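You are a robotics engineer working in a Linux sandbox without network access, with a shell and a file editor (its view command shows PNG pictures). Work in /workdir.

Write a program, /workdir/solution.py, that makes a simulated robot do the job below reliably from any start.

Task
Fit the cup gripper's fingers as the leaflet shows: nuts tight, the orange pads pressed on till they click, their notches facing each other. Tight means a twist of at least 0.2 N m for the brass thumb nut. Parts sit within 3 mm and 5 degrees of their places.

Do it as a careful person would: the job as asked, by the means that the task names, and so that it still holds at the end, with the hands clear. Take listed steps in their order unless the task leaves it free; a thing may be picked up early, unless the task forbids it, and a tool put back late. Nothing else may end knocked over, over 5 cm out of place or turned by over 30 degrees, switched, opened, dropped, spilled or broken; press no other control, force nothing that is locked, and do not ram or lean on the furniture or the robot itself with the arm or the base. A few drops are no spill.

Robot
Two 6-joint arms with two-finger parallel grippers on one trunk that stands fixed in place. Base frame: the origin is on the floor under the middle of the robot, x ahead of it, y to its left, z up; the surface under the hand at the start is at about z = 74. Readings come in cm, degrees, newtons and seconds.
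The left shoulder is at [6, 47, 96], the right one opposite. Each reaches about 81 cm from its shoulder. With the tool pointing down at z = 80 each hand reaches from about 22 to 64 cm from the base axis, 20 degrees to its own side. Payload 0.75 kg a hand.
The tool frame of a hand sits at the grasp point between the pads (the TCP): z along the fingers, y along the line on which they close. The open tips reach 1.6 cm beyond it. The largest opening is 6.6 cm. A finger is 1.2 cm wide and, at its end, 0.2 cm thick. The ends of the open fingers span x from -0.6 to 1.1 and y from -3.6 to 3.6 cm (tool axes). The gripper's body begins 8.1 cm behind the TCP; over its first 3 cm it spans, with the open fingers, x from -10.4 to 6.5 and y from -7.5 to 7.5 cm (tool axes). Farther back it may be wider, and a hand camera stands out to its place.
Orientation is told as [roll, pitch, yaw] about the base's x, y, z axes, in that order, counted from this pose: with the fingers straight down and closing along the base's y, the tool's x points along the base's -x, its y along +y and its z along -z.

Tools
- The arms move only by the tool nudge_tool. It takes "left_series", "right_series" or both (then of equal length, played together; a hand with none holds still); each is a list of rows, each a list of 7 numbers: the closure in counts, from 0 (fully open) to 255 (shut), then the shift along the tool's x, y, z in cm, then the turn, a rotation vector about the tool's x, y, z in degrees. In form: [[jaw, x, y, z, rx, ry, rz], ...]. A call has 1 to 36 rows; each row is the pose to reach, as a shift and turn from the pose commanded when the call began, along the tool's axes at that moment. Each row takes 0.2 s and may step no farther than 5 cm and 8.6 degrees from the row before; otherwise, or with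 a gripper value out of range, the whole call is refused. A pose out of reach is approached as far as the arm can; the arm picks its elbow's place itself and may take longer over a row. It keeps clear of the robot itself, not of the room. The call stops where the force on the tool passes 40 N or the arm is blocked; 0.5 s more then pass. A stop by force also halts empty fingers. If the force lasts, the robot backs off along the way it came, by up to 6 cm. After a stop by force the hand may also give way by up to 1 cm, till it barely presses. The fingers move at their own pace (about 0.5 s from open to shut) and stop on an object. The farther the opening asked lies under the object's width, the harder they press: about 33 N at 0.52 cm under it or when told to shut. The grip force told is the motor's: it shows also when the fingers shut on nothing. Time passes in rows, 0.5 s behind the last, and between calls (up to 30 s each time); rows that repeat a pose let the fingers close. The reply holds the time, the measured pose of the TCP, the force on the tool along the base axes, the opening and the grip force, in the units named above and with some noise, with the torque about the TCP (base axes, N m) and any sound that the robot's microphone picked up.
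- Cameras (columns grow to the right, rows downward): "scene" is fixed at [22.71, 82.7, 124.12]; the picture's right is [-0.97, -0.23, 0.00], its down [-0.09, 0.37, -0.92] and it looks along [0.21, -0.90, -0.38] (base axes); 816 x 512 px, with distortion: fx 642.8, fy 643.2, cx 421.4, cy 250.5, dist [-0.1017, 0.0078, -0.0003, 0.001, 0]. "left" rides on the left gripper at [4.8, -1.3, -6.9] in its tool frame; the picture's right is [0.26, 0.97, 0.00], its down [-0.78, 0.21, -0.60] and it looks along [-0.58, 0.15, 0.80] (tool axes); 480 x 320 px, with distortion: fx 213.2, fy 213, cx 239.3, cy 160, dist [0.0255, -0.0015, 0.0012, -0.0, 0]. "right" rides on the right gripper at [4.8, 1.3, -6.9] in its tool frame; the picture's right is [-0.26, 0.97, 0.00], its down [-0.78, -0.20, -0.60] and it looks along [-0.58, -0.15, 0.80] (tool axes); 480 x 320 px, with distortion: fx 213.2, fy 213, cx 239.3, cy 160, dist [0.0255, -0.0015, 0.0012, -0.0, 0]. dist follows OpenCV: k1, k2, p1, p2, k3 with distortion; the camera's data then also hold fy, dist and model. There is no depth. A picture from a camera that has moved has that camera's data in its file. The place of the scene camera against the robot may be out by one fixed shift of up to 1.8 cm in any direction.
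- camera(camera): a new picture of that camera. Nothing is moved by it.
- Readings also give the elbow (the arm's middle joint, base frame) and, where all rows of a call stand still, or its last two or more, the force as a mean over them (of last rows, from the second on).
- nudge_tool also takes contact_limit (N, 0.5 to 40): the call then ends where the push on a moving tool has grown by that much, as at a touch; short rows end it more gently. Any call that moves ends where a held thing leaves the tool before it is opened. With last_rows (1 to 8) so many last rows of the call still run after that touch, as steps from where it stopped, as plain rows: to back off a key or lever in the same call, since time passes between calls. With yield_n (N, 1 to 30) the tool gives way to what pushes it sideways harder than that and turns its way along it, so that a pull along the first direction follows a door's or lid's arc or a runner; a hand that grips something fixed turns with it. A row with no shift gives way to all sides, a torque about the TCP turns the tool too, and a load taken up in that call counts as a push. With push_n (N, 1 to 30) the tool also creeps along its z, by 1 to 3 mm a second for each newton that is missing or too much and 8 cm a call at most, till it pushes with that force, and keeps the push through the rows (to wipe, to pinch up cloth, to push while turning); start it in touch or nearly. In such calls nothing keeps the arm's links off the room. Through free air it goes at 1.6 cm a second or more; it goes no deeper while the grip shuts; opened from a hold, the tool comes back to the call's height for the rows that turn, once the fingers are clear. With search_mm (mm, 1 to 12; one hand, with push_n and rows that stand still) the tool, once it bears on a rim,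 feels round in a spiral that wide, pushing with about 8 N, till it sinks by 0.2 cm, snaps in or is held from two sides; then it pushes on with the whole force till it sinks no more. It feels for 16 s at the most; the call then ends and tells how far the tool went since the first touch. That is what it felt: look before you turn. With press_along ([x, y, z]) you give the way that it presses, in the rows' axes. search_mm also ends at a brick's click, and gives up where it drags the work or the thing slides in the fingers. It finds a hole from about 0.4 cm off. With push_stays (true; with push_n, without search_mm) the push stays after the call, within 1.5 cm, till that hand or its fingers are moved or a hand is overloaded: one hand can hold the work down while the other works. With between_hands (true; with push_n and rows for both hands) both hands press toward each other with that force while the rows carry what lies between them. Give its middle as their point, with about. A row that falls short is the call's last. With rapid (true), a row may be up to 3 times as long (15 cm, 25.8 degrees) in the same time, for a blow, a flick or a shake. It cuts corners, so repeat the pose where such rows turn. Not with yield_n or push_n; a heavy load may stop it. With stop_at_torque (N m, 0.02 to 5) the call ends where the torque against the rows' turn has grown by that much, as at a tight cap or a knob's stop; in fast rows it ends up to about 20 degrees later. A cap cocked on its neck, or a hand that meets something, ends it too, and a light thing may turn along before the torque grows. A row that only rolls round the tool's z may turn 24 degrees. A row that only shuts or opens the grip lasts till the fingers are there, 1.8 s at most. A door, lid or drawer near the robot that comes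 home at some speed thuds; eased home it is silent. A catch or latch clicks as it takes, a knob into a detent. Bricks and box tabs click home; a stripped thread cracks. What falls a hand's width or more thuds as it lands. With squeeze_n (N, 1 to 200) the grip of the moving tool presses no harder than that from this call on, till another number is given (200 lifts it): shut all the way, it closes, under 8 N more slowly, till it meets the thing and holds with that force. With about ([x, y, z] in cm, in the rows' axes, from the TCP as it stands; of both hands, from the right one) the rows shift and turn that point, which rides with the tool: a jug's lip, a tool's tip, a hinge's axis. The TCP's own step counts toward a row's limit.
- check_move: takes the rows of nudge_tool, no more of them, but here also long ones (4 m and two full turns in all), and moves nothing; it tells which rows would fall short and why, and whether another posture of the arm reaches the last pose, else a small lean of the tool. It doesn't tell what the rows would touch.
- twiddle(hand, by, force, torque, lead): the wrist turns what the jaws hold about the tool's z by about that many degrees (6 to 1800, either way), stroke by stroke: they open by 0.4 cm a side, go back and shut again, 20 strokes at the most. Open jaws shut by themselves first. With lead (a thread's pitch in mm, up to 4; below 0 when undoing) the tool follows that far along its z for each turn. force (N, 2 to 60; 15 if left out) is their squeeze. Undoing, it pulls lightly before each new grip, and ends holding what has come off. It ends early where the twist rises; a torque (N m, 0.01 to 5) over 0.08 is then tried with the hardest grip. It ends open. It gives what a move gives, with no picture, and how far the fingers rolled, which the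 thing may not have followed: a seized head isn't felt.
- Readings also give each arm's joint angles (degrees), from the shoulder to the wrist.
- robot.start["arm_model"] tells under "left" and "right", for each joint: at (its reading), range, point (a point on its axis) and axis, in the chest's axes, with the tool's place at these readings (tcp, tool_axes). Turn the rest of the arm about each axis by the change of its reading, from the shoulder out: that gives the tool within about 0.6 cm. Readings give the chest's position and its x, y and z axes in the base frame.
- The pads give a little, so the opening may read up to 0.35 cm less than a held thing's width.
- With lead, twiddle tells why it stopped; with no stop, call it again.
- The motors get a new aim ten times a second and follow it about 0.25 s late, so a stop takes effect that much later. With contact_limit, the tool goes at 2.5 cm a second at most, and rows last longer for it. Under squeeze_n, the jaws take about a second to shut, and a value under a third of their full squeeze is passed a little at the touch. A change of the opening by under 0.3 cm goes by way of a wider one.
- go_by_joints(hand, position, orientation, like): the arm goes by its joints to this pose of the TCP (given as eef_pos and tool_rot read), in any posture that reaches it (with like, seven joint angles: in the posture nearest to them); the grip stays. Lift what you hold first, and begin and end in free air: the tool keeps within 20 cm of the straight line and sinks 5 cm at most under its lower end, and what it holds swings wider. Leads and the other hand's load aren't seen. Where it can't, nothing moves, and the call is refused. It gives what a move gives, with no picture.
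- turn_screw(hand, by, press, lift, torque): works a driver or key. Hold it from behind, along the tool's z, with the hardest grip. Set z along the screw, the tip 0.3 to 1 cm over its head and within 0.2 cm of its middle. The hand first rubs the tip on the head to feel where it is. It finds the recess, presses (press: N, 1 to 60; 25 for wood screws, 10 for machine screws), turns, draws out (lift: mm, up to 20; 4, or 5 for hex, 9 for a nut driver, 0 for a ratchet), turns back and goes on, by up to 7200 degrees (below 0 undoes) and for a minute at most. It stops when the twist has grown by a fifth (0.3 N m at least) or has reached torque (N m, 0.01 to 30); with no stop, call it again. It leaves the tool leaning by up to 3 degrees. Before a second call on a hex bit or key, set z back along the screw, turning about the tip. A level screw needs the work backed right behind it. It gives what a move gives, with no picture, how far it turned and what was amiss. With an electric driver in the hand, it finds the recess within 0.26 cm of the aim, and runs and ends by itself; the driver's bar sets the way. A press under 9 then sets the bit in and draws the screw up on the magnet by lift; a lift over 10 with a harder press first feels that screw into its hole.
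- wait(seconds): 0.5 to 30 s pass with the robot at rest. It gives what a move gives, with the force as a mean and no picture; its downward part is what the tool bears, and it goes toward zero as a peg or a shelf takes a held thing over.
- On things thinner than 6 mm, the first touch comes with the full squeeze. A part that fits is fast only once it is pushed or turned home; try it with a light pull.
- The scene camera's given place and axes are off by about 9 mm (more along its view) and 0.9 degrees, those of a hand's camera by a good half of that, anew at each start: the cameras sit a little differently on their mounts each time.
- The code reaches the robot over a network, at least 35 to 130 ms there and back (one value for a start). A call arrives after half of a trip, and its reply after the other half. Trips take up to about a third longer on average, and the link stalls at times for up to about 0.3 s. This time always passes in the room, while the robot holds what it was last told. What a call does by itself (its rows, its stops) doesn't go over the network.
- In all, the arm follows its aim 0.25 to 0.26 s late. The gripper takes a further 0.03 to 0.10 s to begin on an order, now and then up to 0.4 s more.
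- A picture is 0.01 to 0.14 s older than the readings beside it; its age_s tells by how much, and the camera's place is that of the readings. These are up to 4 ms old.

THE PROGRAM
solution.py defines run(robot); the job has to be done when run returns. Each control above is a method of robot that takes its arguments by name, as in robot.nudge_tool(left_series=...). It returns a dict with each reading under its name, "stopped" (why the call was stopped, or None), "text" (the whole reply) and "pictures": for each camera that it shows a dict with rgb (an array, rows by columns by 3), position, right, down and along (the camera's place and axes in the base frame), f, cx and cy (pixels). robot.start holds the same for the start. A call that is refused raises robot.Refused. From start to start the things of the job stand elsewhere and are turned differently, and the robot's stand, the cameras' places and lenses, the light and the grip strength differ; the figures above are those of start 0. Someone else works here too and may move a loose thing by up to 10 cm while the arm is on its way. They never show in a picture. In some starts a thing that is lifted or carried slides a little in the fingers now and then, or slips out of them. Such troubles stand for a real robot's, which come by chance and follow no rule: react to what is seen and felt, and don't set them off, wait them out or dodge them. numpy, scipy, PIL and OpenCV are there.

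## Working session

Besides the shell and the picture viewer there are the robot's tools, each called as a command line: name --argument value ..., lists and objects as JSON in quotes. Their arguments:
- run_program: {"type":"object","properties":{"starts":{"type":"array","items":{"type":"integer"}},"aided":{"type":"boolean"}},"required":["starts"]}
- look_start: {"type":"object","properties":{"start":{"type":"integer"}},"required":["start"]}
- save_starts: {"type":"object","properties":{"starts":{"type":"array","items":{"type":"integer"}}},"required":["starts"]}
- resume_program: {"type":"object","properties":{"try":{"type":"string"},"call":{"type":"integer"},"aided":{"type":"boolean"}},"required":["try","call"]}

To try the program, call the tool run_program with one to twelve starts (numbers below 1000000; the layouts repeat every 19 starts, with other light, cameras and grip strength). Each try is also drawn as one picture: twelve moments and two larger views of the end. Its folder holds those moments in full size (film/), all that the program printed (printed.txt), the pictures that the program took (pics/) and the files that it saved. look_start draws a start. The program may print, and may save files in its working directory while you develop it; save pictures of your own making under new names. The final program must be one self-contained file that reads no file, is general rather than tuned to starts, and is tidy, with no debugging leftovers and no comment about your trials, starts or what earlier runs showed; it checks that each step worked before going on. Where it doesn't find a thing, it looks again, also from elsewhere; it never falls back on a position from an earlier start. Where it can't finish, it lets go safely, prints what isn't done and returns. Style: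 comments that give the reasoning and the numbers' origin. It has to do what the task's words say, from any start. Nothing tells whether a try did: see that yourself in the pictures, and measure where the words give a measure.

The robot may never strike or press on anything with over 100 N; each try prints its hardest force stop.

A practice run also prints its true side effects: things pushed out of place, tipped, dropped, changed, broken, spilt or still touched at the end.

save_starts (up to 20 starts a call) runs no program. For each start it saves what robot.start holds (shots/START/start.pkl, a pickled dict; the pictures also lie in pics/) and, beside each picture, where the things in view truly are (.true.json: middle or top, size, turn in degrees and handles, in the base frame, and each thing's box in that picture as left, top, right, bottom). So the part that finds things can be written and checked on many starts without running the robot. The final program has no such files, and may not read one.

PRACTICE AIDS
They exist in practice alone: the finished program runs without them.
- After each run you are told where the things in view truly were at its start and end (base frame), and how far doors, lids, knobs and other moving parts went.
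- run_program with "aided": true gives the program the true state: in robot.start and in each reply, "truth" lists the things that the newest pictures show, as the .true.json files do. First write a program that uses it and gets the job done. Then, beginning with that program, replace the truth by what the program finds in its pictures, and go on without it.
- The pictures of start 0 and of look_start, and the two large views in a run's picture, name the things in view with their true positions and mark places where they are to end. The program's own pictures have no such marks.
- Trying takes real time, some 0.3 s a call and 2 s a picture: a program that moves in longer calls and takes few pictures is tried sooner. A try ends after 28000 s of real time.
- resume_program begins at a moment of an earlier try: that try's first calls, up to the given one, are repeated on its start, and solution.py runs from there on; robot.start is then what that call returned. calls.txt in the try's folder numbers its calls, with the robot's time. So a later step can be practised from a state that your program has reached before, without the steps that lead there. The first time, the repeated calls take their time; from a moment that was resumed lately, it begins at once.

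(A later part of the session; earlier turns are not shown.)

View /tmp/a.png

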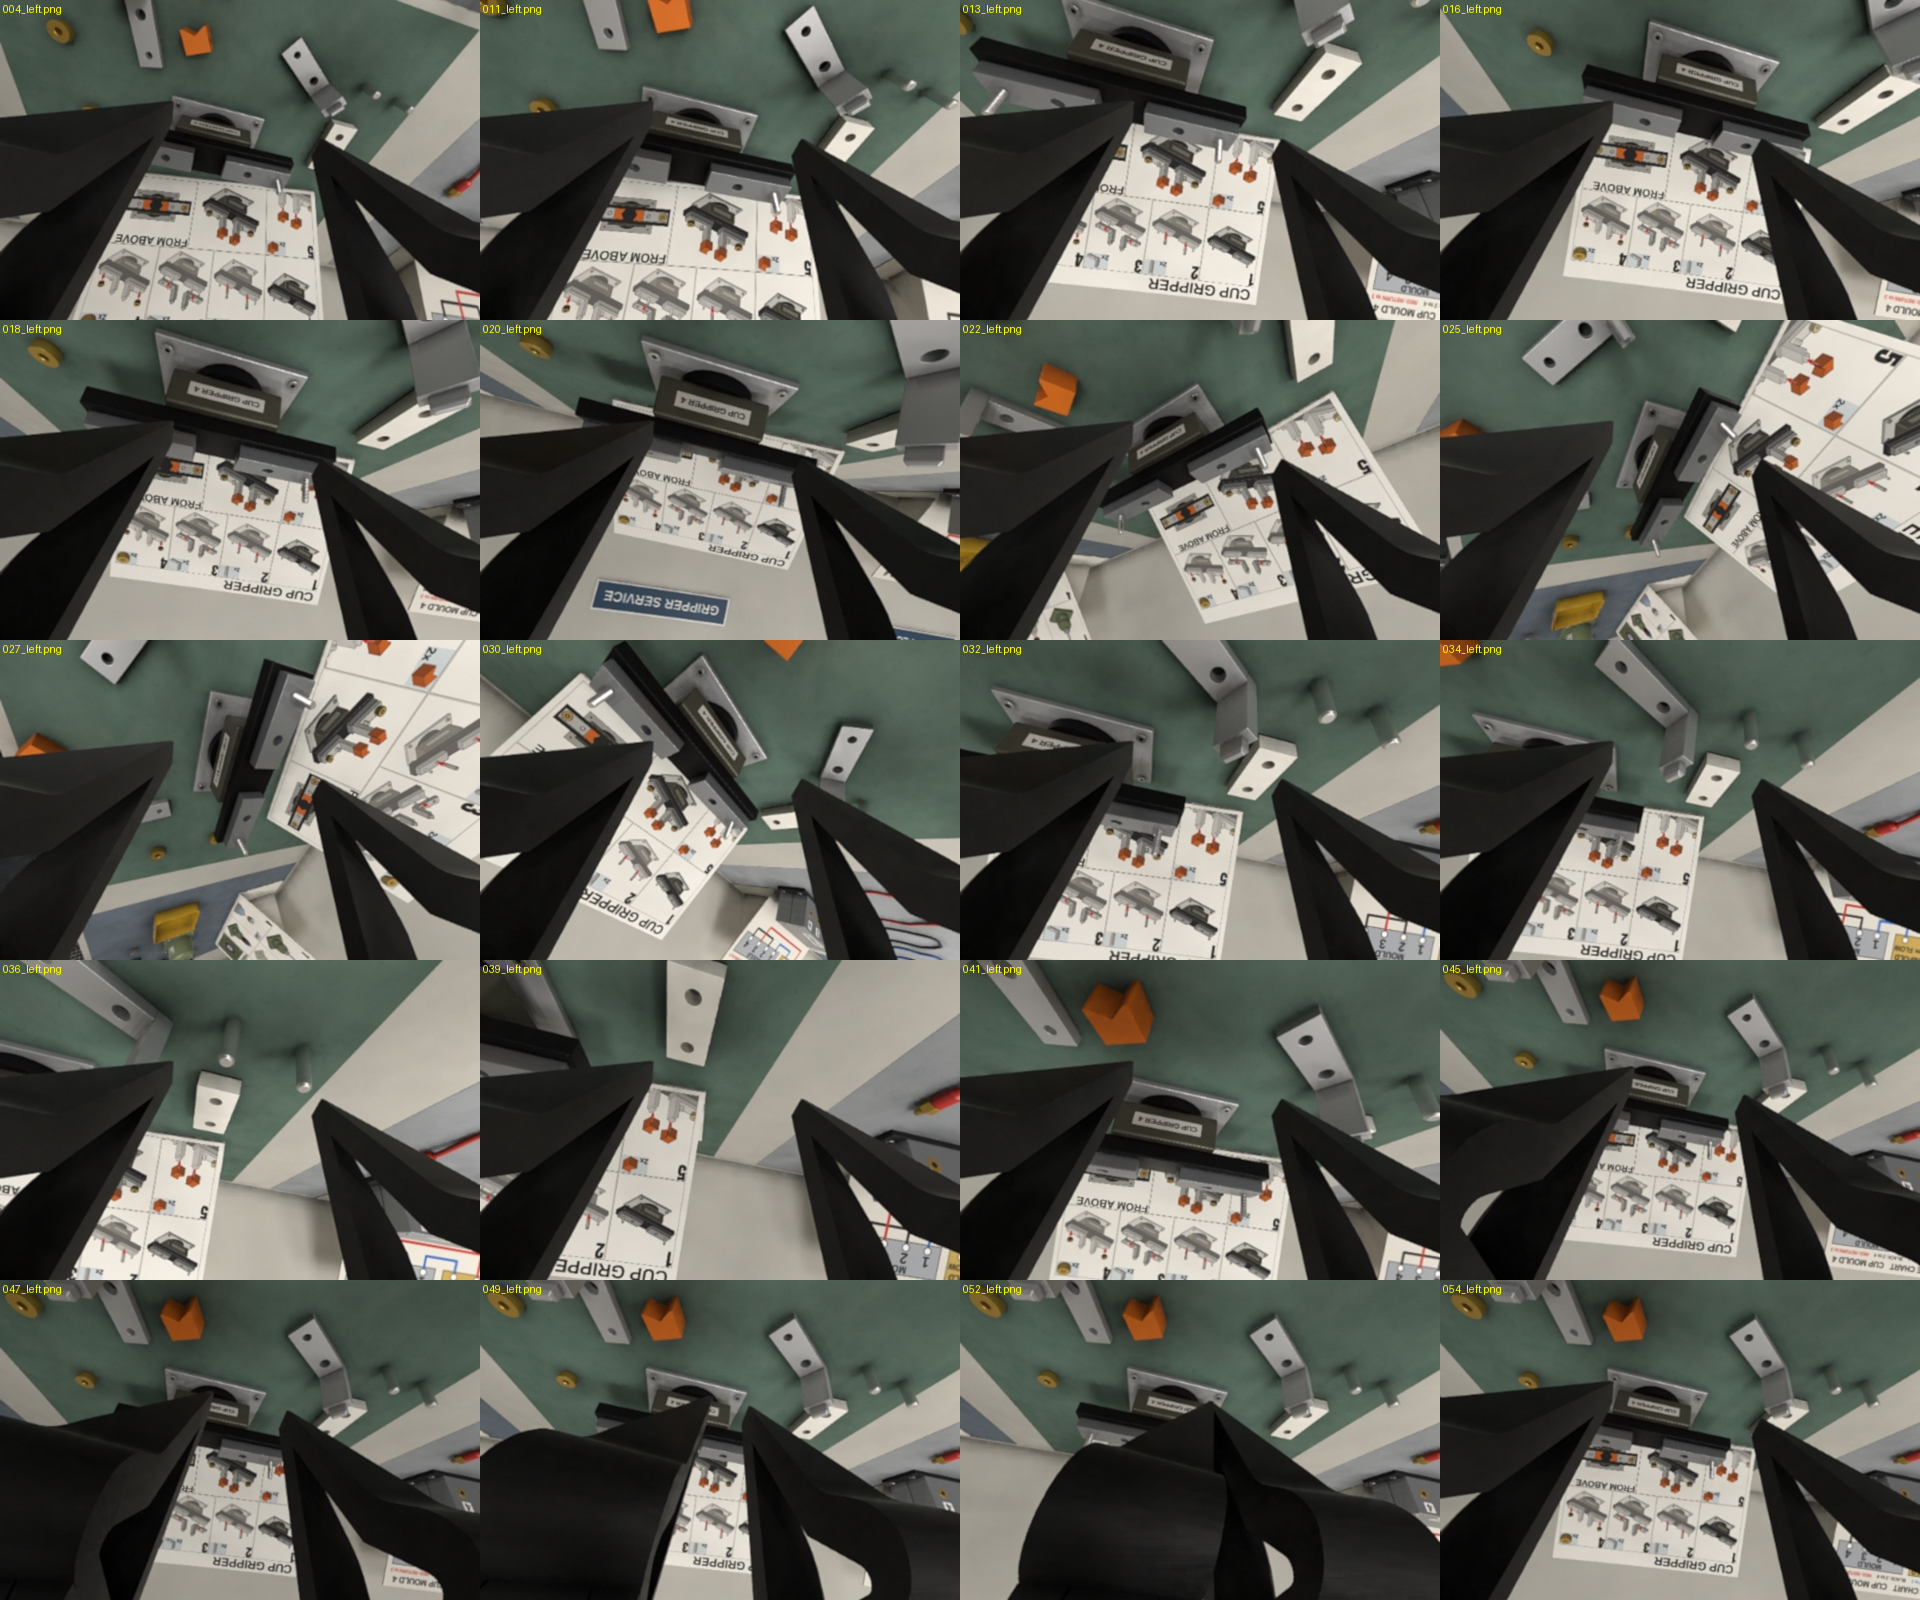

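```bash
cd /workdir; cat > dev/zoom.py <<'EOF'
import sys,cv2,numpy as np
def zoom(img,x0,y0,x1,y1,s,grid=10,gamma=1.0):
    c=img[y0:y1,x0:x1]
    if gamma!=1: c=(255*(c/255.)**gamma).astype(np.uint8)
    z=cv2.resize(c,None,fx=s,fy=s,interpolation=cv2.INTER_CUBIC)
    if grid:
      for x in range((x0//grid+1)*grid,x1,grid):
        X=int((x-x0+.5)*s); cv2.line(z,(X,0),(X,8),(0,255,255),1)
        if x%(2*grid)==0: cv2.putText(z,str(x),(X-12,20),0,.4,(0,255,255),1)
        for y in range((y0//grid+1)*grid,y1,grid):
            cv2.circle(z,(X,int((y-y0+.5)*s)),1,(0,255,255),-1)
      for y in range((y0//grid+1)*grid,y1,grid):
        Y=int((y-y0+.5)*s); cv2.line(z,(0,Y),(8,Y),(0,255,255),1)
        if y%(2*grid)==0: cv2.putText(z,str(y),(10,Y+4),0,.4,(0,255,255),1)
    return z
if __name__=='__main__':
    a=sys.argv
    cv2.imwrite(a[1],zoom(cv2.imread(a[2]),*map(int,a[3:8]),gamma=float(a[8]) if len(a)>8 else 1))
EOF
python3 dev/zoom.py /tmp/a.png shots/16/pics/000_scene.png 250 220 450 380 7 0.7; python3 dev/zoom.py /tmp/b.png shots/1/pics/000_scene.png 280 245 460 410 7 0.7
```

```text
(no output)
```

View /tmp/a.png

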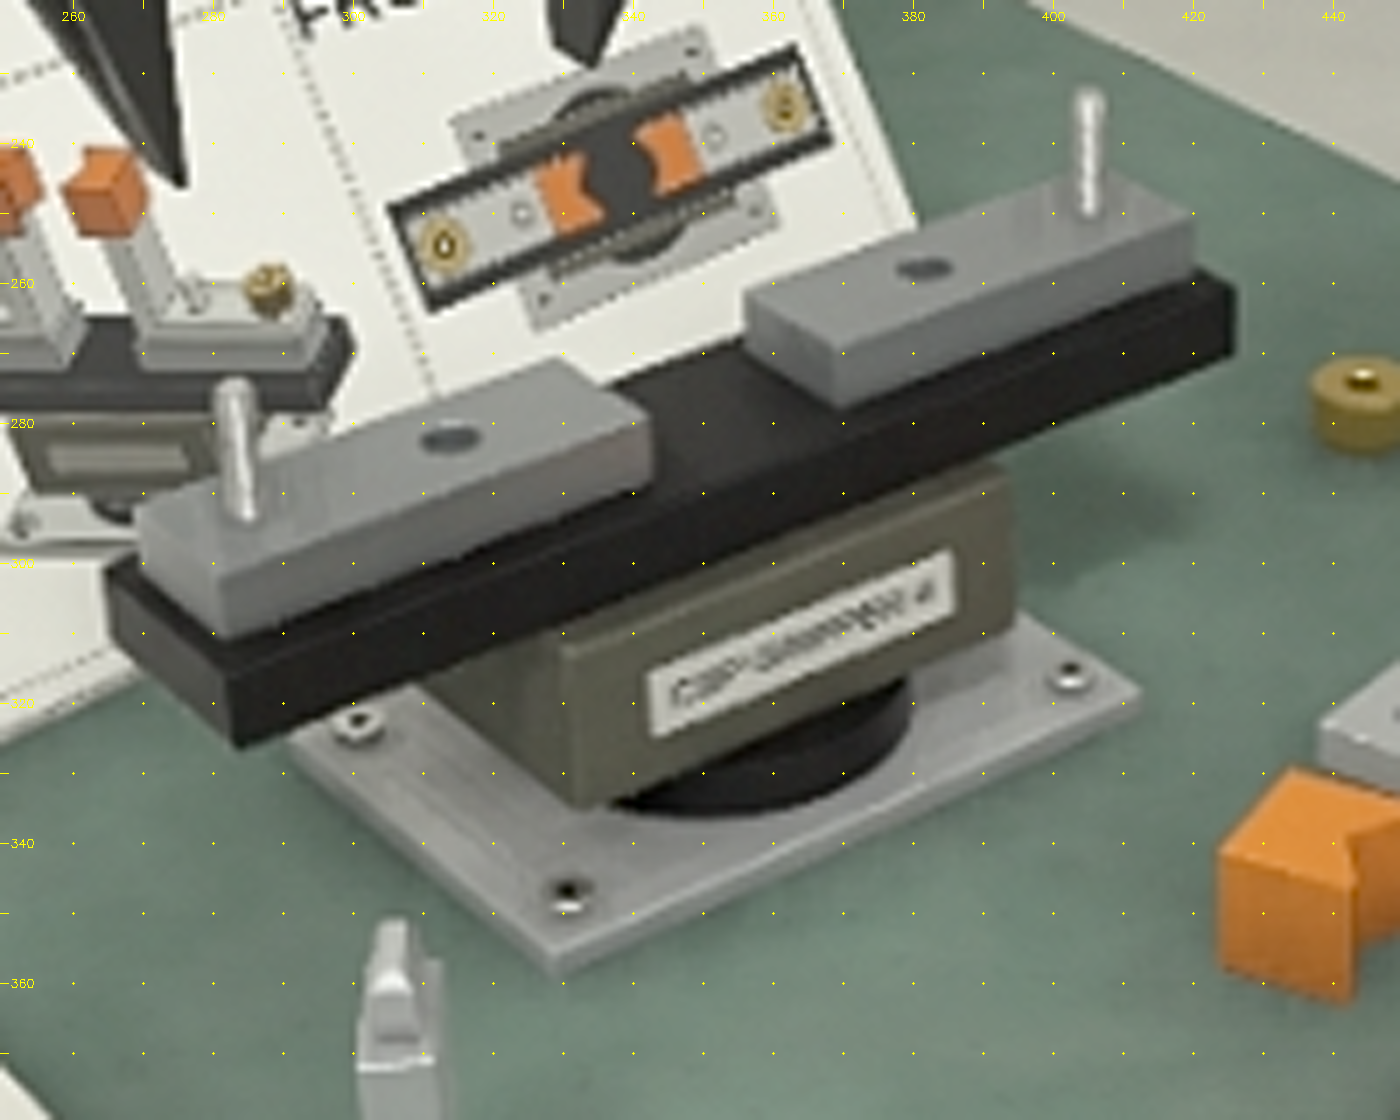

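View /tmp/b.png

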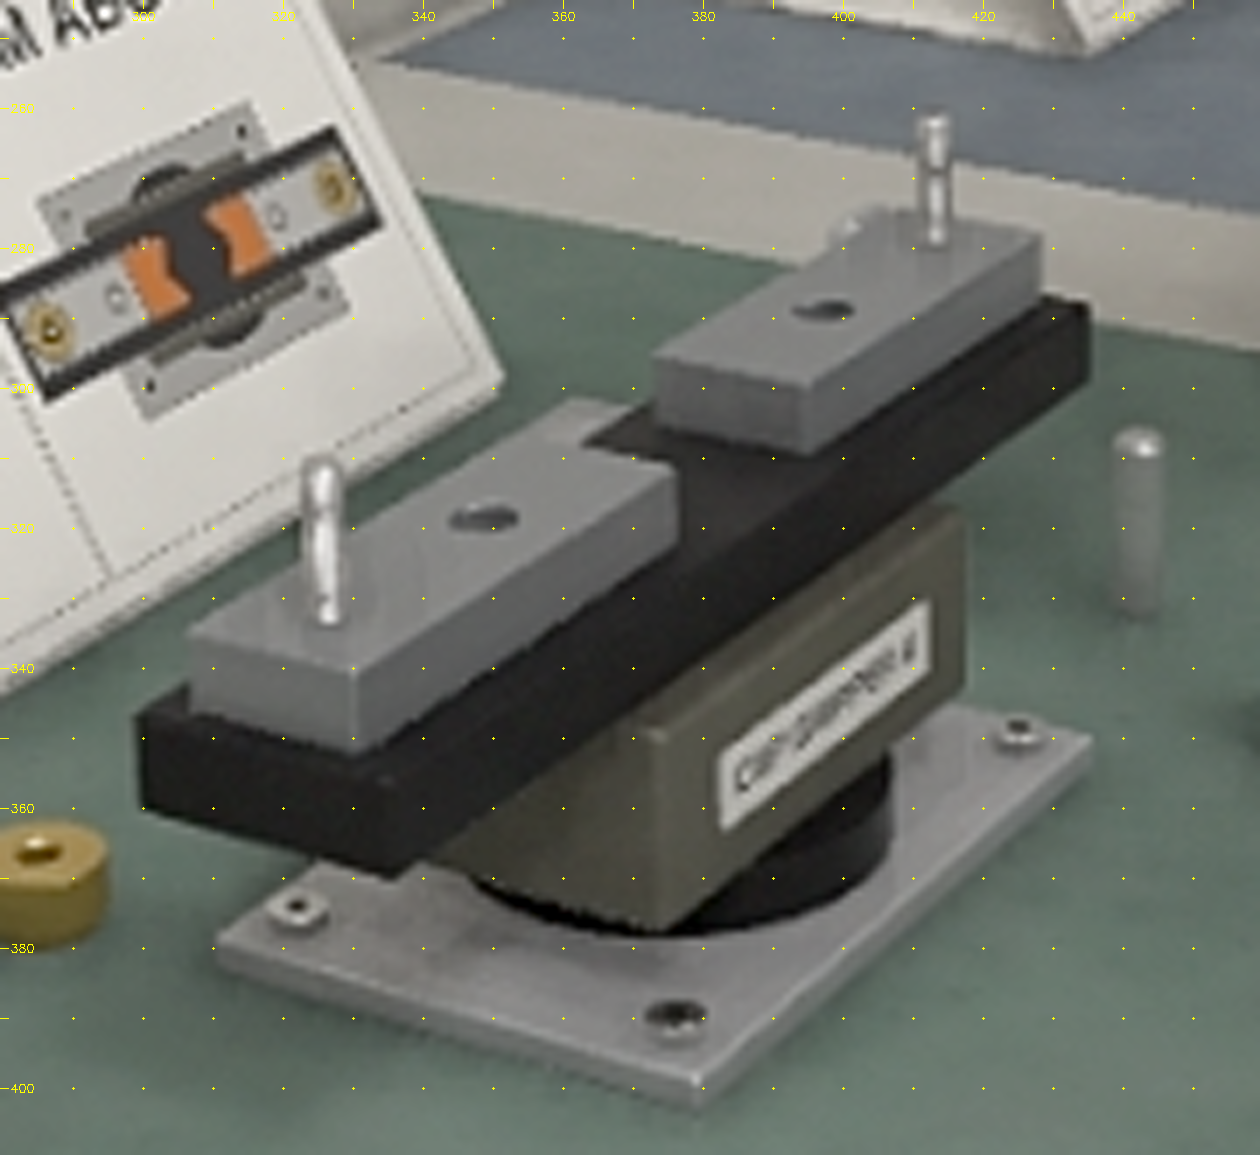

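```bash
cd /workdir; cat > dev/fit0.py <<'EOF'
import numpy as np, json, cv2, pickle
from scipy.optimize import least_squares
from scipy.spatial.transform import Rotation as Rot
def proj(c,P,d=np.zeros(6)):
    R=np.array([c['right'],c['down'],c['along']]); R=Rot.from_rotvec(d[3:]).as_matrix()@R
    q=(np.atleast_2d(P)-np.array(c['position'])-d[:3])@R.T
    x,y=q[:,0]/q[:,2],q[:,1]/q[:,2]; k1,k2,p1,p2,_=c['dist']; r2=x*x+y*y; g=1+k1*r2+k2*r2*r2
    return np.c_[c['f']*(x*g+2*p1*x*y+p2*(r2+2*x*x))+c['cx'],c['fy']*(y*g+p1*(r2+2*y*y)+2*p2*x*y)+c['cy']]
def corners(t):
    s=np.array(t['size'])/2; C=np.array([[a,b,c] for a in(-1,1) for b in(-1,1) for c in(-1,1)])*s
    return C@Rot.from_euler('z',t['yaw'],degrees=True).as_matrix().T+t['centre']
def truecam(s,cam='scene'):
    c=json.load(open(f'shots/{s}/pics/000_{cam}.json')); T=[t for t in json.load(open(f'shots/{s}/pics/000_{cam}.true.json'))['things'] if 'box' in t and not t['tilt'] and t['name'] in('finger pad','dowel block','steel dowel','brass thumb nut','gripper finger')]
    def f(d):
        r=[]
        for t in T:
            p=proj(c,corners(t),d); r+=list(np.r_[p.min(0),p.max(0)]-t['box'])
        return np.r_[r,d[:3]/1,d[3:]/.02]
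    o=least_squares(f,np.zeros(6),loss='soft_l1'); return c,o.x,o.fun[:-6].reshape(-1,4),T
if __name__=='__main__':
  names='cw ci co ct cb hy sy st rw rl rb bx by bt qx qy qz'.split()
  x0=[2,2.5,13,11,9.5,6,11,14,3,14,7,5,7,.6,4,6,1]
  def pts(m):
    g=dict(zip(names,m)); globals().update(g)
    return dict(Lno=(-cw,co,ct),Lfo=(cw,co,ct),Lni=(-cw,ci,ct),Lfi=(cw,ci,ct),Lnob=(-cw,co,cb),Lnib=(-cw,ci,cb),Lh=(0,hy,ct),Lsb=(0,sy,ct),Lst=(0,sy,st),
     Rno=(-cw,-co,ct),Rni=(-cw,-ci,ct),Rfi=(cw,-ci,ct),Rnob=(-cw,-co,cb),Rnib=(-cw,-ci,cb),Rh=(0,-hy,ct),Rsb=(0,-sy,ct),Rst=(0,-sy,st),
     rfl=(rw,rl,cb),rnl=(-rw,rl,cb),rnlb=(-rw,rl,rb),rflb=(rw,rl,rb),rnr=(-rw,-rl,cb),rnrb=(-rw,-rl,rb),bnlb=(-bx,by,0),bnl=(-bx,by,bt),bnr=(-bx,-by,bt),bfl=(bx,by,bt),qnl=(-qx,qy,qz),qnr=(-qx,-qy,qz),qfl=(qx,qy,qz))
  obs={16:((250,220),dict(Lno=(220,577),Lfo=(137,513),Lni=(652,415),Lfi=(560,357),Lnob=(222,640),Lnib=(654,477),Lh=(451,438),Lsb=(243,517),Lst=(232,380),Rni=(835,347),Rfi=(744,293),Rno=(1195,216),Rnib=(837,405),Rnob=(1194,273),Rh=(924,268),Rsb=(1089,212),Rst=(1089,88),rfl=(103,570),rnl=(232,675),rnlb=(238,750),rnr=(1237,287),rnrb=(1235,353),bnlb=(555,977),bnl=(553,960),bnr=(1142,688),qnl=(568,890),qnr=(1070,671),qfl=(358,720))),
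   1:((280,245),dict(Lno=(353,670),Lfo=(188,632),Lni=(677,468),Lnob=(355,752),Lnib=(679,540),Lh=(484,519),Lsb=(328,620),Lst=(322,458),Rni=(806,383),Rfi=(652,355),Rno=(1043,236),Rnib=(808,455),Rh=(822,310),Rsb=(936,243),Rst=(933,115),rfl=(134,716),rnl=(390,783),rnlb=(394,880),rflb=(140,808),rnr=(1090,303),rnrb=(1090,380),bnlb=(698,1107),bnl=(697,1080),bfl=(215,940),bnr=(1093,737),qnl=(675,1013),qnr=(1018,728),qfl=(297,905)))}
  for s in obs:
    c,d,r,T=truecam(s); print(d[:3],np.degrees(d[3:])); print(np.c_[[t['name'][-5:] for t in T],r.round(1)])
    def f(x):
        P=pts(x[3:]); R=Rot.from_euler('z',x[2],degrees=True).as_matrix(); o,O=obs[s]
        return np.concatenate([proj(c,R@np.array(P[k])+[x[0],x[1],74],d)[0]-(np.array(v)/7+o-.5) for k,v in O.items()])
    o=least_squares(f,[52,0,0]+x0); print(o.x[:3].round(2),dict(zip(names,o.x[3:].round(2).tolist())),np.std(o.fun))
EOF
python3 dev/fit0.py
```

```text
[ 0.08649515 -0.12361303  0.50599619] [0.02583724 0.55048271 0.2842656 ]
[['dowel' '-1.1' '-1.1' '2.5' '1.8']
 ['inger' '-0.3' '-18.5' '0.6' '0.0']
 ['dowel' '-0.2' '-2.4' '1.7' '2.5']
 ['inger' '-0.8' '-6.5' '0.7' '0.0']
 ['b nut' '-3.0' '-0.8' '3.1' '2.1']
 ['r pad' '-0.1' '0.3' '-0.5' '1.4']
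 ['b nut' '-3.2' '-1.1' '1.9' '3.0']
 ['r pad' '-0.5' '0.2' '-0.6' '0.2']
 ['block' '-0.2' '0.1' '0.9' '-0.1']]
[55.8   2.74  0.17] {'cw': 1.72, 'ci': 2.43, 'co': 12.79, 'ct': 9.86, 'cb': 8.29, 'hy': 6.25, 'sy': 11.14, 'st': 12.99, 'rw': 2.74, 'rl': 13.25, 'rb': 6.45, 'bx': 5.49, 'by': 8.06, 'bt': 0.51, 'qx': 4.35, 'qy': 6.86, 'qz': 1.05} 0.30898499450011274
[-1.56692298 -0.75208441  1.1753746 ] [-0.25429735 -0.3274565   0.21021167]
[['dowel' '-0.2' '-1.0' '1.7' '1.1']
 ['inger' '-0.5' '-19.1' '1.5' '0.1']
 ['dowel' '-1.4' '-1.6' '0.5' '1.3']
 ['inger' '-3.2' '-8.7' '4.3' '16.7']
 ['b nut' '-1.2' '-2.5' '4.3' '2.6']
 ['r pad' '-0.3' '0.6' '-0.4' '0.4']
 ['b nut' '-4.7' '-2.5' '4.1' '3.5']
 ['r pad' '-0.3' '-0.3' '-1.4' '0.6']
 ['block' '0.7' '0.2' '0.4' '-0.5']]
[45.71 12.53  0.07] {'cw': 1.79, 'ci': 2.44, 'co': 12.85, 'ct': 9.92, 'cb': 8.35, 'hy': 6.27, 'sy': 11.15, 'st': 12.92, 'rw': 2.77, 'rl': 13.33, 'rb': 6.43, 'bx': 5.55, 'by': 8.08, 'bt': 0.53, 'qx': 4.37, 'qy': 6.9, 'qz': 1.02} 0.28442247580424845
```

```bash
cd /workdir; python3 -c "
import json
for s in (2,4,9,10,12,13,17):
    for c in ['scene','left','right']:
        for t in json.load(open(f'shots/{s}/pics/000_{c}.true.json'))['things']:
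            if t['name']=='leaflet': print(s,t)
" | cut -c1-200
cat > dev/kin0.py <<'EOF'
import numpy as np, pickle, time
from scipy.spatial.transform import Rotation as Rot
DOWN=np.diag([-1.,1.,-1.])
def rot(v): return Rot.from_rotvec(v).as_matrix()
def rz(a): return rot([0,0,np.radians(a)])
def ry(a): return rot([0,np.radians(a),0])
def rx(a): return rot([np.radians(a),0,0])
def T(R=np.eye(3),p=(0,0,0)):
    M=np.eye(4); M[:3,:3]=R; M[:3,3]=p; return M
def rpy(r,p,y): return Rot.from_euler('xyz',[r,p,y],degrees=True).as_matrix()@DOWN
def torpy(R): return Rot.from_matrix(R@DOWN).as_euler('xyz',degrees=True)
def lean(yaw,l): return rz(yaw)@ry(-l)@DOWN
SH={'left':np.array([6,47,96.]),'right':np.array([6,-47,96.])}
def ik(h,M):
    z=M[:3,2]; W=M[:3,3]-19.97*z-SH[h]; d=np.linalg.norm(W); r=np.hypot(*W[:2])
    if d>60.3: return d,None,None,None
    e2=np.arctan2(W[2],r)-np.arccos((30**2+d*d-30.59**2)/(60*d)); u=np.r_[W[:2]/r,0]
    f=u*np.cos(e2)+np.array([0,0,np.sin(e2)]); side=np.cross([0,0,1],u)
    b=np.cross(f,z); bend=np.degrees(np.arctan2(np.linalg.norm(b),f@z)); b/=np.linalg.norm(b)
    j5=np.degrees(np.arctan2(np.cross(side,b)@f,side@b)); j7=np.degrees(np.arctan2(np.cross(b,M[:3,1])@z,b@M[:3,1]))
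    return d,j5,bend,j7
CAM={'left':T(np.array([[.26,.97,0],[-.78,.21,-.6],[-.58,.15,.8]]).T,[4.8,-1.3,-6.9]),'right':T(np.array([[-.26,.97,0],[-.78,-.2,-.6],[-.58,-.15,.8]]).T,[4.8,1.3,-6.9])}
def view(h,target,dist,yaw,l,px=(240,70)):
    R=lean(yaw,l); ray=CAM[h][:3,:3]@np.array([(px[0]-240)/213,(px[1]-160)/213,1]); ray/=np.linalg.norm(ray)
    return T(R,np.array(target)-R@(CAM[h][:3,3]+dist*ray))
class X:
    def __init__(s,robot):
        s.r=robot; s.last=robot.start; s.log=[]; s.jaw={'left':0,'right':0}; s.moves=[]
    def pose(s,h): return T(rpy(*s.last[h+'_tool_rot']),s.last[h+'_eef_pos'])
    def rec(s,tag,o,h,rows=None):
        s.last=o; s.moves.append((h,rows,{k:v for k,v in o.items() if k not in('pictures',)}))
        print(tag,h,'t',o['time_s'],'pos',o[h+'_eef_pos'],'rot',o[h+'_tool_rot'],'F',o[h+'_ft_force'],'w',o[h+'_grip_width'],o[h+'_grasp_force'],'stop',o['stopped'])
    def rows(s,h,rows,**kw):
        rows=[[float(v) for v in r] for r in rows]
        o=s.r.nudge_tool(**{h+'_series':rows},**kw); s.rec('rows',o,h,rows); return o
    def go(s,h,M,jaw=None,step=3.,hold=0,**kw):
        if jaw is not None: s.jaw[h]=jaw
        for _ in range(3):
            C=s.pose(h); D=np.linalg.inv(C)@M
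            d=D[:3,3]; w=Rot.from_matrix(D[:3,:3]).as_rotvec(degrees=True)
            j0,j1=ik(h,C)[3],ik(h,M)[3]
            if j0 is not None and j1 is not None and abs(j1-j0)>120:
                sg=np.sign(j1-j0); s.rows(h,[[s.jaw[h],0,0,0,0,0,sg*20*(i+1)] for i in range(5)]); continue
            break
        n=int(max(1,np.ceil(np.linalg.norm(d)/step),np.ceil(np.linalg.norm(w)/8)))
        rows=[[s.jaw[h],*(d*(i+1)/n),*(w*(i+1)/n)] for i in range(n)]
        rows+= [rows[-1]]*hold
        print('goal',M[:3,3].round(2),torpy(M[:3,:3]).round(1),end=' ')
        return s.rows(h,rows,**kw)
    def pic(s,c,tag=''):
        o=s.r.camera(camera=c); s.last=o
        e={k:v for k,v in o.items() if k!='pictures'}
        e['pic']={k:(np.array(v) if k=='rgb' else v) for k,v in o['pictures'][c].items()}; e['cam']=c; e['tag']=tag
        s.log.append(e); return e
    def save(s):
        pickle.dump(s.log,open('log.pkl','wb')); pickle.dump(s.moves,open('moves.pkl','wb'))
EOF
python3 - <<'EOF'
import sys; sys.path.insert(0,'/workdir/dev')
from kin0 import *
L=pickle.load(open('/workdir/runs/003_start16/log.pkl','rb'))
for e in L[:14]:
    M=T(rpy(*e['left_tool_rot']),e['left_eef_pos']); print(np.round(np.array(ik('left',M),float),1),e['left_joint angles'],e['left_moment'])
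e=L[0]; M=T(rpy(*e['right_tool_rot']),e['right_eef_pos']); print(np.round(np.array(ik('right',M),float),1),e['right_joint angles'])
for e in L[:3]:
    p=e['pic']; C=T(np.array([p['right'],p['down'],p['along']]).T,p['position']);print((np.linalg.inv(T(rpy(*e['left_tool_rot']),e['left_eef_pos']))@C).round(4))
EOF
```

```text
2 {'name': 'leaflet', 'centre': [69.0, -9.2, 87.3], 'size': [42.0, 19.3, 26.5], 'yaw': -89.0, 'tilt': 0, 'foot_top_z': [74.0, 100.5], 'box': [531, 117, 836, 430]}
2 {'name': 'leaflet', 'centre': [69.0, -9.2, 87.3], 'size': [42.0, 19.3, 26.5], 'yaw': -89.0, 'tilt': 0, 'foot_top_z': [74.0, 100.5], 'box': [-9, 172, 206, 326]}
2 {'name': 'leaflet', 'centre': [69.0, -9.2, 87.3], 'size': [42.0, 19.3, 26.5], 'yaw': -89.0, 'tilt': 0, 'foot_top_z': [74.0, 100.5], 'box': [228, 162, 488, 326]}
4 {'name': 'leaflet', 'centre': [75.0, -2.4, 87.3], 'size': [42.0, 19.3, 26.5], 'yaw': -83.0, 'tilt': 0, 'foot_top_z': [74.0, 100.5], 'box': [524, 138, 823, 433]}
4 {'name': 'leaflet', 'centre': [75.0, -2.4, 87.3], 'size': [42.0, 19.3, 26.5], 'yaw': -83.0, 'tilt': 0, 'foot_top_z': [74.0, 100.5], 'box': [8, 186, 156, 309]}
4 {'name': 'leaflet', 'centre': [75.0, -2.4, 87.3], 'size': [42.0, 19.3, 26.5], 'yaw': -83.0, 'tilt': 0, 'foot_top_z': [74.0, 100.5], 'box': [205, 189, 407, 323]}
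9 {'name': 'leaflet', 'centre': [66.9, 10.3, 87.3], 'size': [42.0, 19.3, 26.5], 'yaw': -89.0, 'tilt': 0, 'foot_top_z': [74.0, 100.5], 'box': [64, 136, 353, 446]}
9 {'name': 'leaflet', 'centre': [66.9, 10.3, 87.3], 'size': [42.0, 19.3, 26.5], 'yaw': -89.0, 'tilt': 0, 'foot_top_z': [74.0, 100.5], 'box': [52, 162, 292, 324]}
9 {'name': 'leaflet', 'centre': [66.9, 10.3, 87.3], 'size': [42.0, 19.3, 26.5], 'yaw': -89.0, 'tilt': 0, 'foot_top_z': [74.0, 100.5], 'box': [303, 158, 406, 323]}
10 {'name': 'leaflet', 'centre': [68.9, -19.2, 87.3], 'size': [42.0, 19.3, 26.5], 'yaw': -92.0, 'tilt': 0, 'foot_top_z': [74.0, 100.5], 'box': [122, 116, 331, 345]}
10 {'name': 'leaflet', 'centre': [68.9, -19.2, 87.3], 'size': [42.0, 19.3, 26.5], 'yaw': -92.0, 'tilt': 0, 'foot_top_z': [74.0, 100.5], 'box': [-9, 166, 164, 323]}
10 {'name': 'leaflet', 'centre': [68.9, -19.2, 87.3], 'size': [42.0, 19.3, 26.5], 'yaw': -92.0, 'tilt': 0, 'foot_top_z': [74.0, 100.5], 'box': [220, 99, 467, 325]}
12 {'name': 'leaflet', 'centre': [72.2, 5.7, 87.3], 'size': [42.0, 19.3, 26.5], 'yaw': -90.0, 'tilt': 0, 'foot_top_z': [74.0, 100.5], 'box': [517, 152, 759, 387]}
12 {'name': 'leaflet', 'centre': [72.2, 5.7, 87.3], 'size': [42.0, 19.3, 26.5], 'yaw': -90.0, 'tilt': 0, 'foot_top_z': [74.0, 100.5], 'box': [-9, 164, 235, 326]}
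12 {'name': 'leaflet', 'centre': [72.2, 5.7, 87.3], 'size': [42.0, 19.3, 26.5], 'yaw': -90.0, 'tilt': 0, 'foot_top_z': [74.0, 100.5], 'box': [262, 168, 449, 315]}
13 {'name': 'leaflet', 'centre': [67.7, -12.7, 87.3], 'size': [42.0, 19.3, 26.5], 'yaw': -95.0, 'tilt': 0, 'foot_top_z': [74.0, 100.5], 'box': [149, 137, 333, 337]}
13 {'name': 'leaflet', 'centre': [67.7, -12.7, 87.3], 'size': [42.0, 19.3, 26.5], 'yaw': -95.0, 'tilt': 0, 'foot_top_z': [74.0, 100.5], 'box': [-9, 114, 176, 326]}
13 {'name': 'leaflet', 'centre': [67.7, -12.7, 87.3], 'size': [42.0, 19.3, 26.5], 'yaw': -95.0, 'tilt': 0, 'foot_top_z': [74.0, 100.5], 'box': [140, 167, 398, 323]}
17 {'name': 'leaflet', 'centre': [70.1, -12.1, 87.3], 'size': [42.0, 19.3, 26.5], 'yaw': -85.0, 'tilt': 0, 'foot_top_z': [74.0, 100.5], 'box': [521, 138, 827, 465]}
17 {'name': 'leaflet', 'centre': [70.1, -12.1, 87.3], 'size': [42.0, 19.3, 26.5], 'yaw': -85.0, 'tilt': 0, 'foot_top_z': [74.0, 100.5], 'box': [-9, 181, 188, 326]}
17 {'name': 'leaflet', 'centre': [70.1, -12.1, 87.3], 'size': [42.0, 19.3, 26.5], 'yaw': -85.0, 'tilt': 0, 'foot_top_z': [74.0, 100.5], 'box': [205, 160, 475, 325]}Traceback (most recent call last):
  File "<stdin>", line 5, in <module>
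KeyError: 'left_tool_rot'
```

```bash
cd /workdir; python3 - <<'EOF'
import sys; sys.path.insert(0,'/workdir/dev')
from kin0 import *
L=pickle.load(open('/workdir/runs/003_start16/log.pkl','rb'))
print({k:v for k,v in L[1].items() if k not in('pic','truth')}, {k:v for k,v in L[1]['pic'].items() if k!='rgb'}); print(L[1].get('truth'))
import re
# use start files
for s in range(4):
  d=pickle.load(open(f'shots/{s}/start.pkl','rb'))
  for h in ('left','right'):
    M=T(rpy(*d[h+'_tool_rot']),d[h+'_eef_pos']); print(h,np.round(np.array(ik(h,M),float),1),d[h+'_joint angles'])
for h in ('left','right'):
  A=[]
  for s in range(19):
    d=pickle.load(open(f'shots/{s}/start.pkl','rb')); p=d['pictures'][h]
    C=T(np.array([p['right'],p['down'],p['along']]).T,p['position']);A.append(np.linalg.inv(T(rpy(*d[h+'_tool_rot']),d[h+'_eef_pos']))@C)
    if s<4: print(p['f'],p['fy'],p['cx'],p['cy'],p['dist'])
  print(np.mean(A,0).round(4),np.std(A,0).round(4))
EOF
```

```text
{'stopped': None, 'text': 'taken', 'taken': '', 'cam': 'left', 'tag': ''} {'position': array([ 34.84,   2.81, 109.05]), 'right': array([-0.2544,  0.967 ,  0.0123]), 'down': array([0.7802, 0.1977, 0.5934]), 'along': array([ 0.5714,  0.1606, -0.8048]), 'f': 213.2, 'cx': 239.3, 'cy': 160.0, 'fy': 213.0, 'dist': array([ 0.0255, -0.0015,  0.0012, -0.    ,  0.    ]), 'model': 'radial', 'age_s': 0.045}
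[{'name': 'steel dowel', 'centre': [40.4, 24.4, 76.2], 'size': [1.2, 1.2, 4.4], 'yaw': 134.0, 'tilt': 0, 'foot_top_z': [74.0, 78.4]}, {'name': 'gripper finger', 'centre': [41.4, -9.3, 78.0], 'size': [9.7, 3.2, 8.0], 'yaw': 13.0, 'tilt': 0, 'foot_top_z': [74.0, 82.0]}, {'name': 'steel dowel', 'centre': [41.1, 30.8, 76.2], 'size': [1.2, 1.2, 4.4], 'yaw': 83.0, 'tilt': 0, 'foot_top_z': [74.0, 78.4]}, {'name': 'gripper finger', 'centre': [40.6, 14.7, 78.0], 'size': [9.7, 3.2, 8.0], 'yaw': -124.0, 'tilt': 0, 'foot_top_z': [74.0, 82.0]}, {'name': 'brass thumb nut', 'centre': [56.4, -17.8, 74.8], 'size': [2.7, 2.7, 1.6], 'yaw': -169.0, 'tilt': 0, 'foot_top_z': [74.0, 75.6]}, {'name': 'finger pad', 'centre': [40.6, -2.1, 75.5], 'size': [3.0, 3.4, 3.0], 'yaw': 23.0, 'tilt': 0, 'foot_top_z': [74.0, 77.0]}, {'name': 'brass thumb nut', 'centre': [44.7, -19.9, 74.8], 'size': [2.7, 2.7, 1.6], 'yaw': 23.0, 'tilt': 0, 'foot_top_z': [74.0, 75.6]}, {'name': 'finger pad', 'centre': [32.0, 1.1, 75.5], 'size': [3.0, 3.4, 3.0], 'yaw': 48.0, 'tilt': 0, 'foot_top_z': [74.0, 77.0]}, {'name': 'dowel block', 'centre': [51.8, 24.5, 75.1], 'size': [4.4, 10.0, 2.2], 'yaw': -90.0, 'tilt': 0, 'foot_top_z': [74.0, 76.2]}, {'name': 'scrap tray', 'centre': [51.3, -53.0, 75.6], 'size': [13.0, 12.0, 3.2], 'yaw': -90.0, 'tilt': 0, 'foot_top_z': [74.0, 77.2]}, {'name': 'leaflet', 'centre': [76.0, 8.1, 87.3], 'size': [42.0, 19.3, 26.5], 'yaw': -83.0, 'tilt': 0, 'foot_top_z': [74.0, 100.5]}]
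left [ 50.8  -0.   86.8 -51.8] [52.0, 17.1, 0.0, 77.3, 0.0, 86.9, 51.8]
right [49.7  0.  90.6 50.5] [50.7, 9.5, 0.0, 81.1, 0.0, 90.7, 50.4]
left [ 46.5   0.1  99.6 -11.4] [11.6, -9.5, 0.0, 91.0, -0.1, 99.7, 11.4]
right [58.   0.1 99.3 63.7] [64.2, 37.4, 0.0, 44.6, 0.1, 99.5, 63.7]
left [ 53.3  -0.1  97.  -60.1] [60.4, 16.2, 0.0, 68.1, 0.1, 97.0, 60.1]
right [47.2 -0.  83.4 40.5] [40.8, 8.8, 0.0, 89.0, 0.0, 83.5, 40.5]
left [ 53.1  -0.   89.8 -52.9] [53.2, 22.8, 0.0, 68.7, 0.0, 89.8, 52.9]
right [50.   0.1 86.  51.4] [51.6, 15.3, 0.0, 79.9, 0.1, 86.1, 51.4]
213.2 213.0 239.3 160.0 [ 0.0255 -0.0015  0.0012 -0.      0.    ]
213.2 213.0 239.3 160.0 [ 0.0255 -0.0015  0.0012 -0.      0.    ]
213.2 213.0 239.3 160.0 [ 0.0255 -0.0015  0.0012 -0.      0.    ]
213.2 213.0 239.3 160.0 [ 0.0255 -0.0015  0.0012 -0.      0.    ]
[[ 0.2559 -0.7754 -0.5773  4.7675]
 [ 0.9667  0.2052  0.1528 -1.2576]
 [-0.     -0.5972  0.8021 -6.8805]
 [ 0.      0.      0.      1.    ]] [[0.0011 0.0007 0.0009 0.0754]
 [0.0003 0.0011 0.0012 0.0529]
 [0.0011 0.0009 0.0006 0.0505]
 [0.     0.     0.     0.    ]]
213.2 213.0 239.3 160.0 [ 0.0255 -0.0015  0.0012 -0.      0.    ]
213.2 213.0 239.3 160.0 [ 0.0255 -0.0015  0.0012 -0.      0.    ]
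213.2 213.0 239.3 160.0 [ 0.0255 -0.0015  0.0012 -0.      0.    ]
213.2 213.0 239.3 160.0 [ 0.0255 -0.0015  0.0012 -0.      0.    ]
[[-2.5640e-01 -7.7550e-01 -5.7690e-01  4.7782e+00]
 [ 9.6660e-01 -2.0580e-01 -1.5290e-01  1.2634e+00]
 [-2.0000e-04 -5.9680e-01  8.0240e-01 -6.9729e+00]
 [ 0.0000e+00  0.0000e+00  0.0000e+00  1.0000e+00]] [[0.0011 0.0007 0.001  0.0756]
 [0.0003 0.0011 0.0011 0.0346]
 [0.0012 0.0009 0.0007 0.0422]
 [0.     0.     0.     0.    ]]
```

```bash
cd /workdir; python3 - <<'EOF'
s=open('dev/kin0.py').read()
s=s.replace("""        o=s.r.camera(camera=c); s.last=o
        e={k:v for k,v in o.items() if k!='pictures'}
""","""        o=s.r.camera(camera=c)
        e={k:v for k,v in {**s.last,**o}.items() if k!='pictures'}; e['nmove']=len(s.moves)
""")
s+='''
def ok(h,M):
    d,j5,b,j7=ik(h,M); return d<59.3 and d>22 and abs(j5)<150 and 15<b<120 and abs(j7)<168
'''
open('dev/kin0.py','w').write(s)
EOF
cat dev/kin0.py > solution.py; cat >> solution.py <<'EOF'
def run(robot):
    x=X(robot)
    rng=np.random.default_rng(1)
    blk=[t for t in robot.camera(camera='scene')['truth'] if t['name']=='dowel block'][0]['centre']
    B=np.array([blk[0]+4,blk[1]-22,82])
    park={'left':T(lean(0,0),[25,45,102]),'right':T(lean(0,0),[25,-45,102])}
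    for h,o,sg in(('left','right',1),('right','left',-1)):
        x.go(o,park[o]); n=0
        while n<22:
            yaw=-sg*45+rng.uniform(-165,165) if n>13 else -sg*45+rng.uniform(-70,70); l=rng.uniform(-15,35) if n<=13 else rng.uniform(-40,10)
            M=view(h,B+[0,rng.uniform(-6,6)+sg*3,0],rng.uniform(13,26),yaw,l,(240+rng.uniform(-60,60),rng.uniform(50,90)))
            pts=np.array([[0,4,1.6,1],[0,-4,1.6,1],[7,3,-6,1],[7,-3,-6,1],[-10.4,2,-8,1],[-10.4,-2,-8,1],[0,7.5,-8,1],[0,-7.5,-8,1]])@M.T
            if not ok(h,M) or pts[:,2].min()<90 or pts[:,0].max()>60: continue
            C=x.pose(h)
            if abs(ik(h,M)[3]-ik(h,C)[3])>90 and C[2,3]<97:
                U=T(C[:3,:3],[36,sg*14,100]); x.go(h,U)
            x.go(h,M,hold=1); x.pic(h,'body'); n+=1
        x.go(h,T(lean(-sg*45,10),[38,sg*12,98]))
        # small steps
        for ax in (1,2,3):
            for d in (.1,.1,.1,.2,.2,-.1,-.1,-.2,-.2,-.3,.5):
                r=[0]*7; r[ax]=d; x.rows(h,[r])
        x.go(h,park[h])
    x.save()
EOF
```

```text
(no output)
```

run_program --starts '[2]' --aided true

```text
start 2: the program ran to its end; ended at 203 s after 183 calls; force stops 0; side effects: none; picture: runs/004_start2/film.png
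truly, at the start (base frame, cm): steel dowel middle [36.4, -5.5, 76.2], turned 74.0 degrees; gripper finger middle [31.0, -27.3, 78.0], turned -179.0 degrees; steel dowel middle [37.6, 6.4, 74.6], turned -96.0 degrees; gripper finger middle [50.2, -20.3, 78.0], turned -49.0 degrees; brass thumb nut middle [30.7, -4.7, 74.8], turned 110.0 degrees; finger pad middle [38.2, -15.9, 75.5], turned -131.0 degrees; brass thumb nut middle [23.7, -6.7, 74.8], turned 66.0 degrees; finger pad middle [32.2, 15.2, 75.5], turned 101.0 degrees; dowel block middle [41.8, 19.5, 75.1], turned -90.0 degrees; leaflet middle [69.0, -9.2, 87.3], turned -89.0 degrees
truly, at the end (base frame, cm): steel dowel middle [36.4, -5.5, 76.2], turned 74.0 degrees; gripper finger middle [31.0, -27.3, 78.0], turned -179.0 degrees; steel dowel middle [37.6, 6.4, 74.6], turned -96.0 degrees; gripper finger middle [50.2, -20.3, 78.0], turned -49.0 degrees; brass thumb nut middle [30.7, -4.7, 74.8], turned 110.0 degrees; finger pad middle [38.2, -15.9, 75.5], turned -131.0 degrees; brass thumb nut middle [23.7, -6.7, 74.8], turned 66.0 degrees; finger pad middle [32.2, 15.2, 75.5], turned 101.0 degrees; scrap tray middle [41.3, -58.0, 75.6], turned -90.0 degrees; dowel block middle [41.8, 19.5, 75.1], turned -90.0 degrees
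os [37.83, -12.31, 98.42] rot [0.2, -10.6, 45.5] F [3.9, 2.6, 1.2] w 6.61 0.1 stop None
rows right t 184.8 pos [37.8, -12.32, 98.33] rot [0.2, -10.5, 45.4] F [3.8, 2.4, 1.0] w 6.61 0.1 stop None
rows right t 185.5 pos [37.79, -12.32, 98.33] rot [0.2, -10.5, 45.2] F [3.4, 3.6, 1.0] w 6.61 0.1 stop None
rows right t 186.3 pos [37.64, -12.23, 98.33] rot [0.3, -10.5, 45.2] F [3.0, 3.3, 1.2] w 6.61 0.0 stop None
rows right t 187.0 pos [37.47, -12.06, 98.33] rot [0.3, -10.5, 45.2] F [2.8, 3.5, 1.2] w 6.61 0.0 stop None
rows right t 187.8 pos [37.46, -12.07, 98.33] rot [0.3, -10.5, 45.2] F [2.2, 1.7, -0.3] w 6.61 0.1 stop None
rows right t 188.6 pos [37.46, -12.07, 98.33] rot [0.3, -10.5, 45.2] F [2.2, 2.2, 0.6] w 6.61 0.1 stop None
rows right t 189.3 pos [37.46, -12.07, 98.33] rot [0.3, -10.5, 45.2] F [3.3, 3.5, 1.1] w 6.61 0.1 stop None
rows right t 190.1 pos [37.53, -12.2, 98.28] rot [0.2, -10.5, 45.2] F [2.6, 2.6, 0.3] w 6.61 0.0 stop None
rows right t 190.8 pos [37.74, -12.37, 98.25] rot [0.2, -10.5, 45.2] F [2.4, 3.7, -0.4] w 6.61 0.0 stop None
rows right t 191.6 pos [37.74, -12.38, 98.25] rot [0.2, -10.4, 45.2] F [2.6, 3.2, 0.3] w 6.61 0.2 stop None
rows right t 192.4 pos [37.73, -12.38, 98.21] rot [0.2, -10.5, 45.2] F [3.7, 3.5, 0.8] w 6.61 0.1 stop None
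rows right t 193.1 pos [37.72, -12.38, 98.21] rot [0.2, -10.5, 45.2] F [2.8, 1.1, 0.7] w 6.61 0.1 stop None
rows right t 193.9 pos [37.8, -12.32, 98.24] rot [0.2, -10.8, 45.2] F [2.6, 2.3, 1.3] w 6.61 0.0 stop None
rows right t 194.7 pos [37.8, -12.27, 98.17] rot [0.2, -10.9, 45.2] F [2.7, 2.4, 1.2] w 6.61 0.0 stop None
rows right t 195.4 pos [37.78, -12.3, 98.0] rot [0.2, -10.9, 45.2] F [2.1, 1.7, 2.1] w 6.61 0.1 stop None
rows right t 196.2 pos [37.77, -12.3, 98.0] rot [0.2, -10.9, 45.2] F [0.2, -0.8, -0.4] w 6.61 0.1 stop None
rows right t 196.9 pos [37.71, -12.34, 97.97] rot [0.2, -10.7, 45.2] F [0.1, -0.9, -0.3] w 6.61 0.1 stop None
rows right t 197.7 pos [37.65, -12.42, 97.95] rot [0.2, -10.4, 45.2] F [-0.9, -1.0, -0.2] w 6.61 0.1 stop None
rows right t 198.5 pos [37.59, -12.48, 97.96] rot [0.2, -10.2, 45.2] F [0.8, -0.2, -1.1] w 6.61 0.1 stop None
rows right t 199.2 pos [37.5, -12.55, 97.95] rot [0.2, -9.9, 45.2] F [0.6, -0.4, -1.8] w 6.61 0.0 stop None
rows right t 200.0 pos [37.59, -12.43, 97.99] rot [0.2, -10.3, 45.2] F [1.1, -0.5, 0.4] w 6.61 0.1 stop None
goal [ 25. -45. 102.] [0. 0. 0.] rows right t 203.0 pos [25.14, -44.68, 101.95] rot [1.2, -0.4, 0.1] F [2.9, 1.4, 1.6] w 6.61 0.0 stop None
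```

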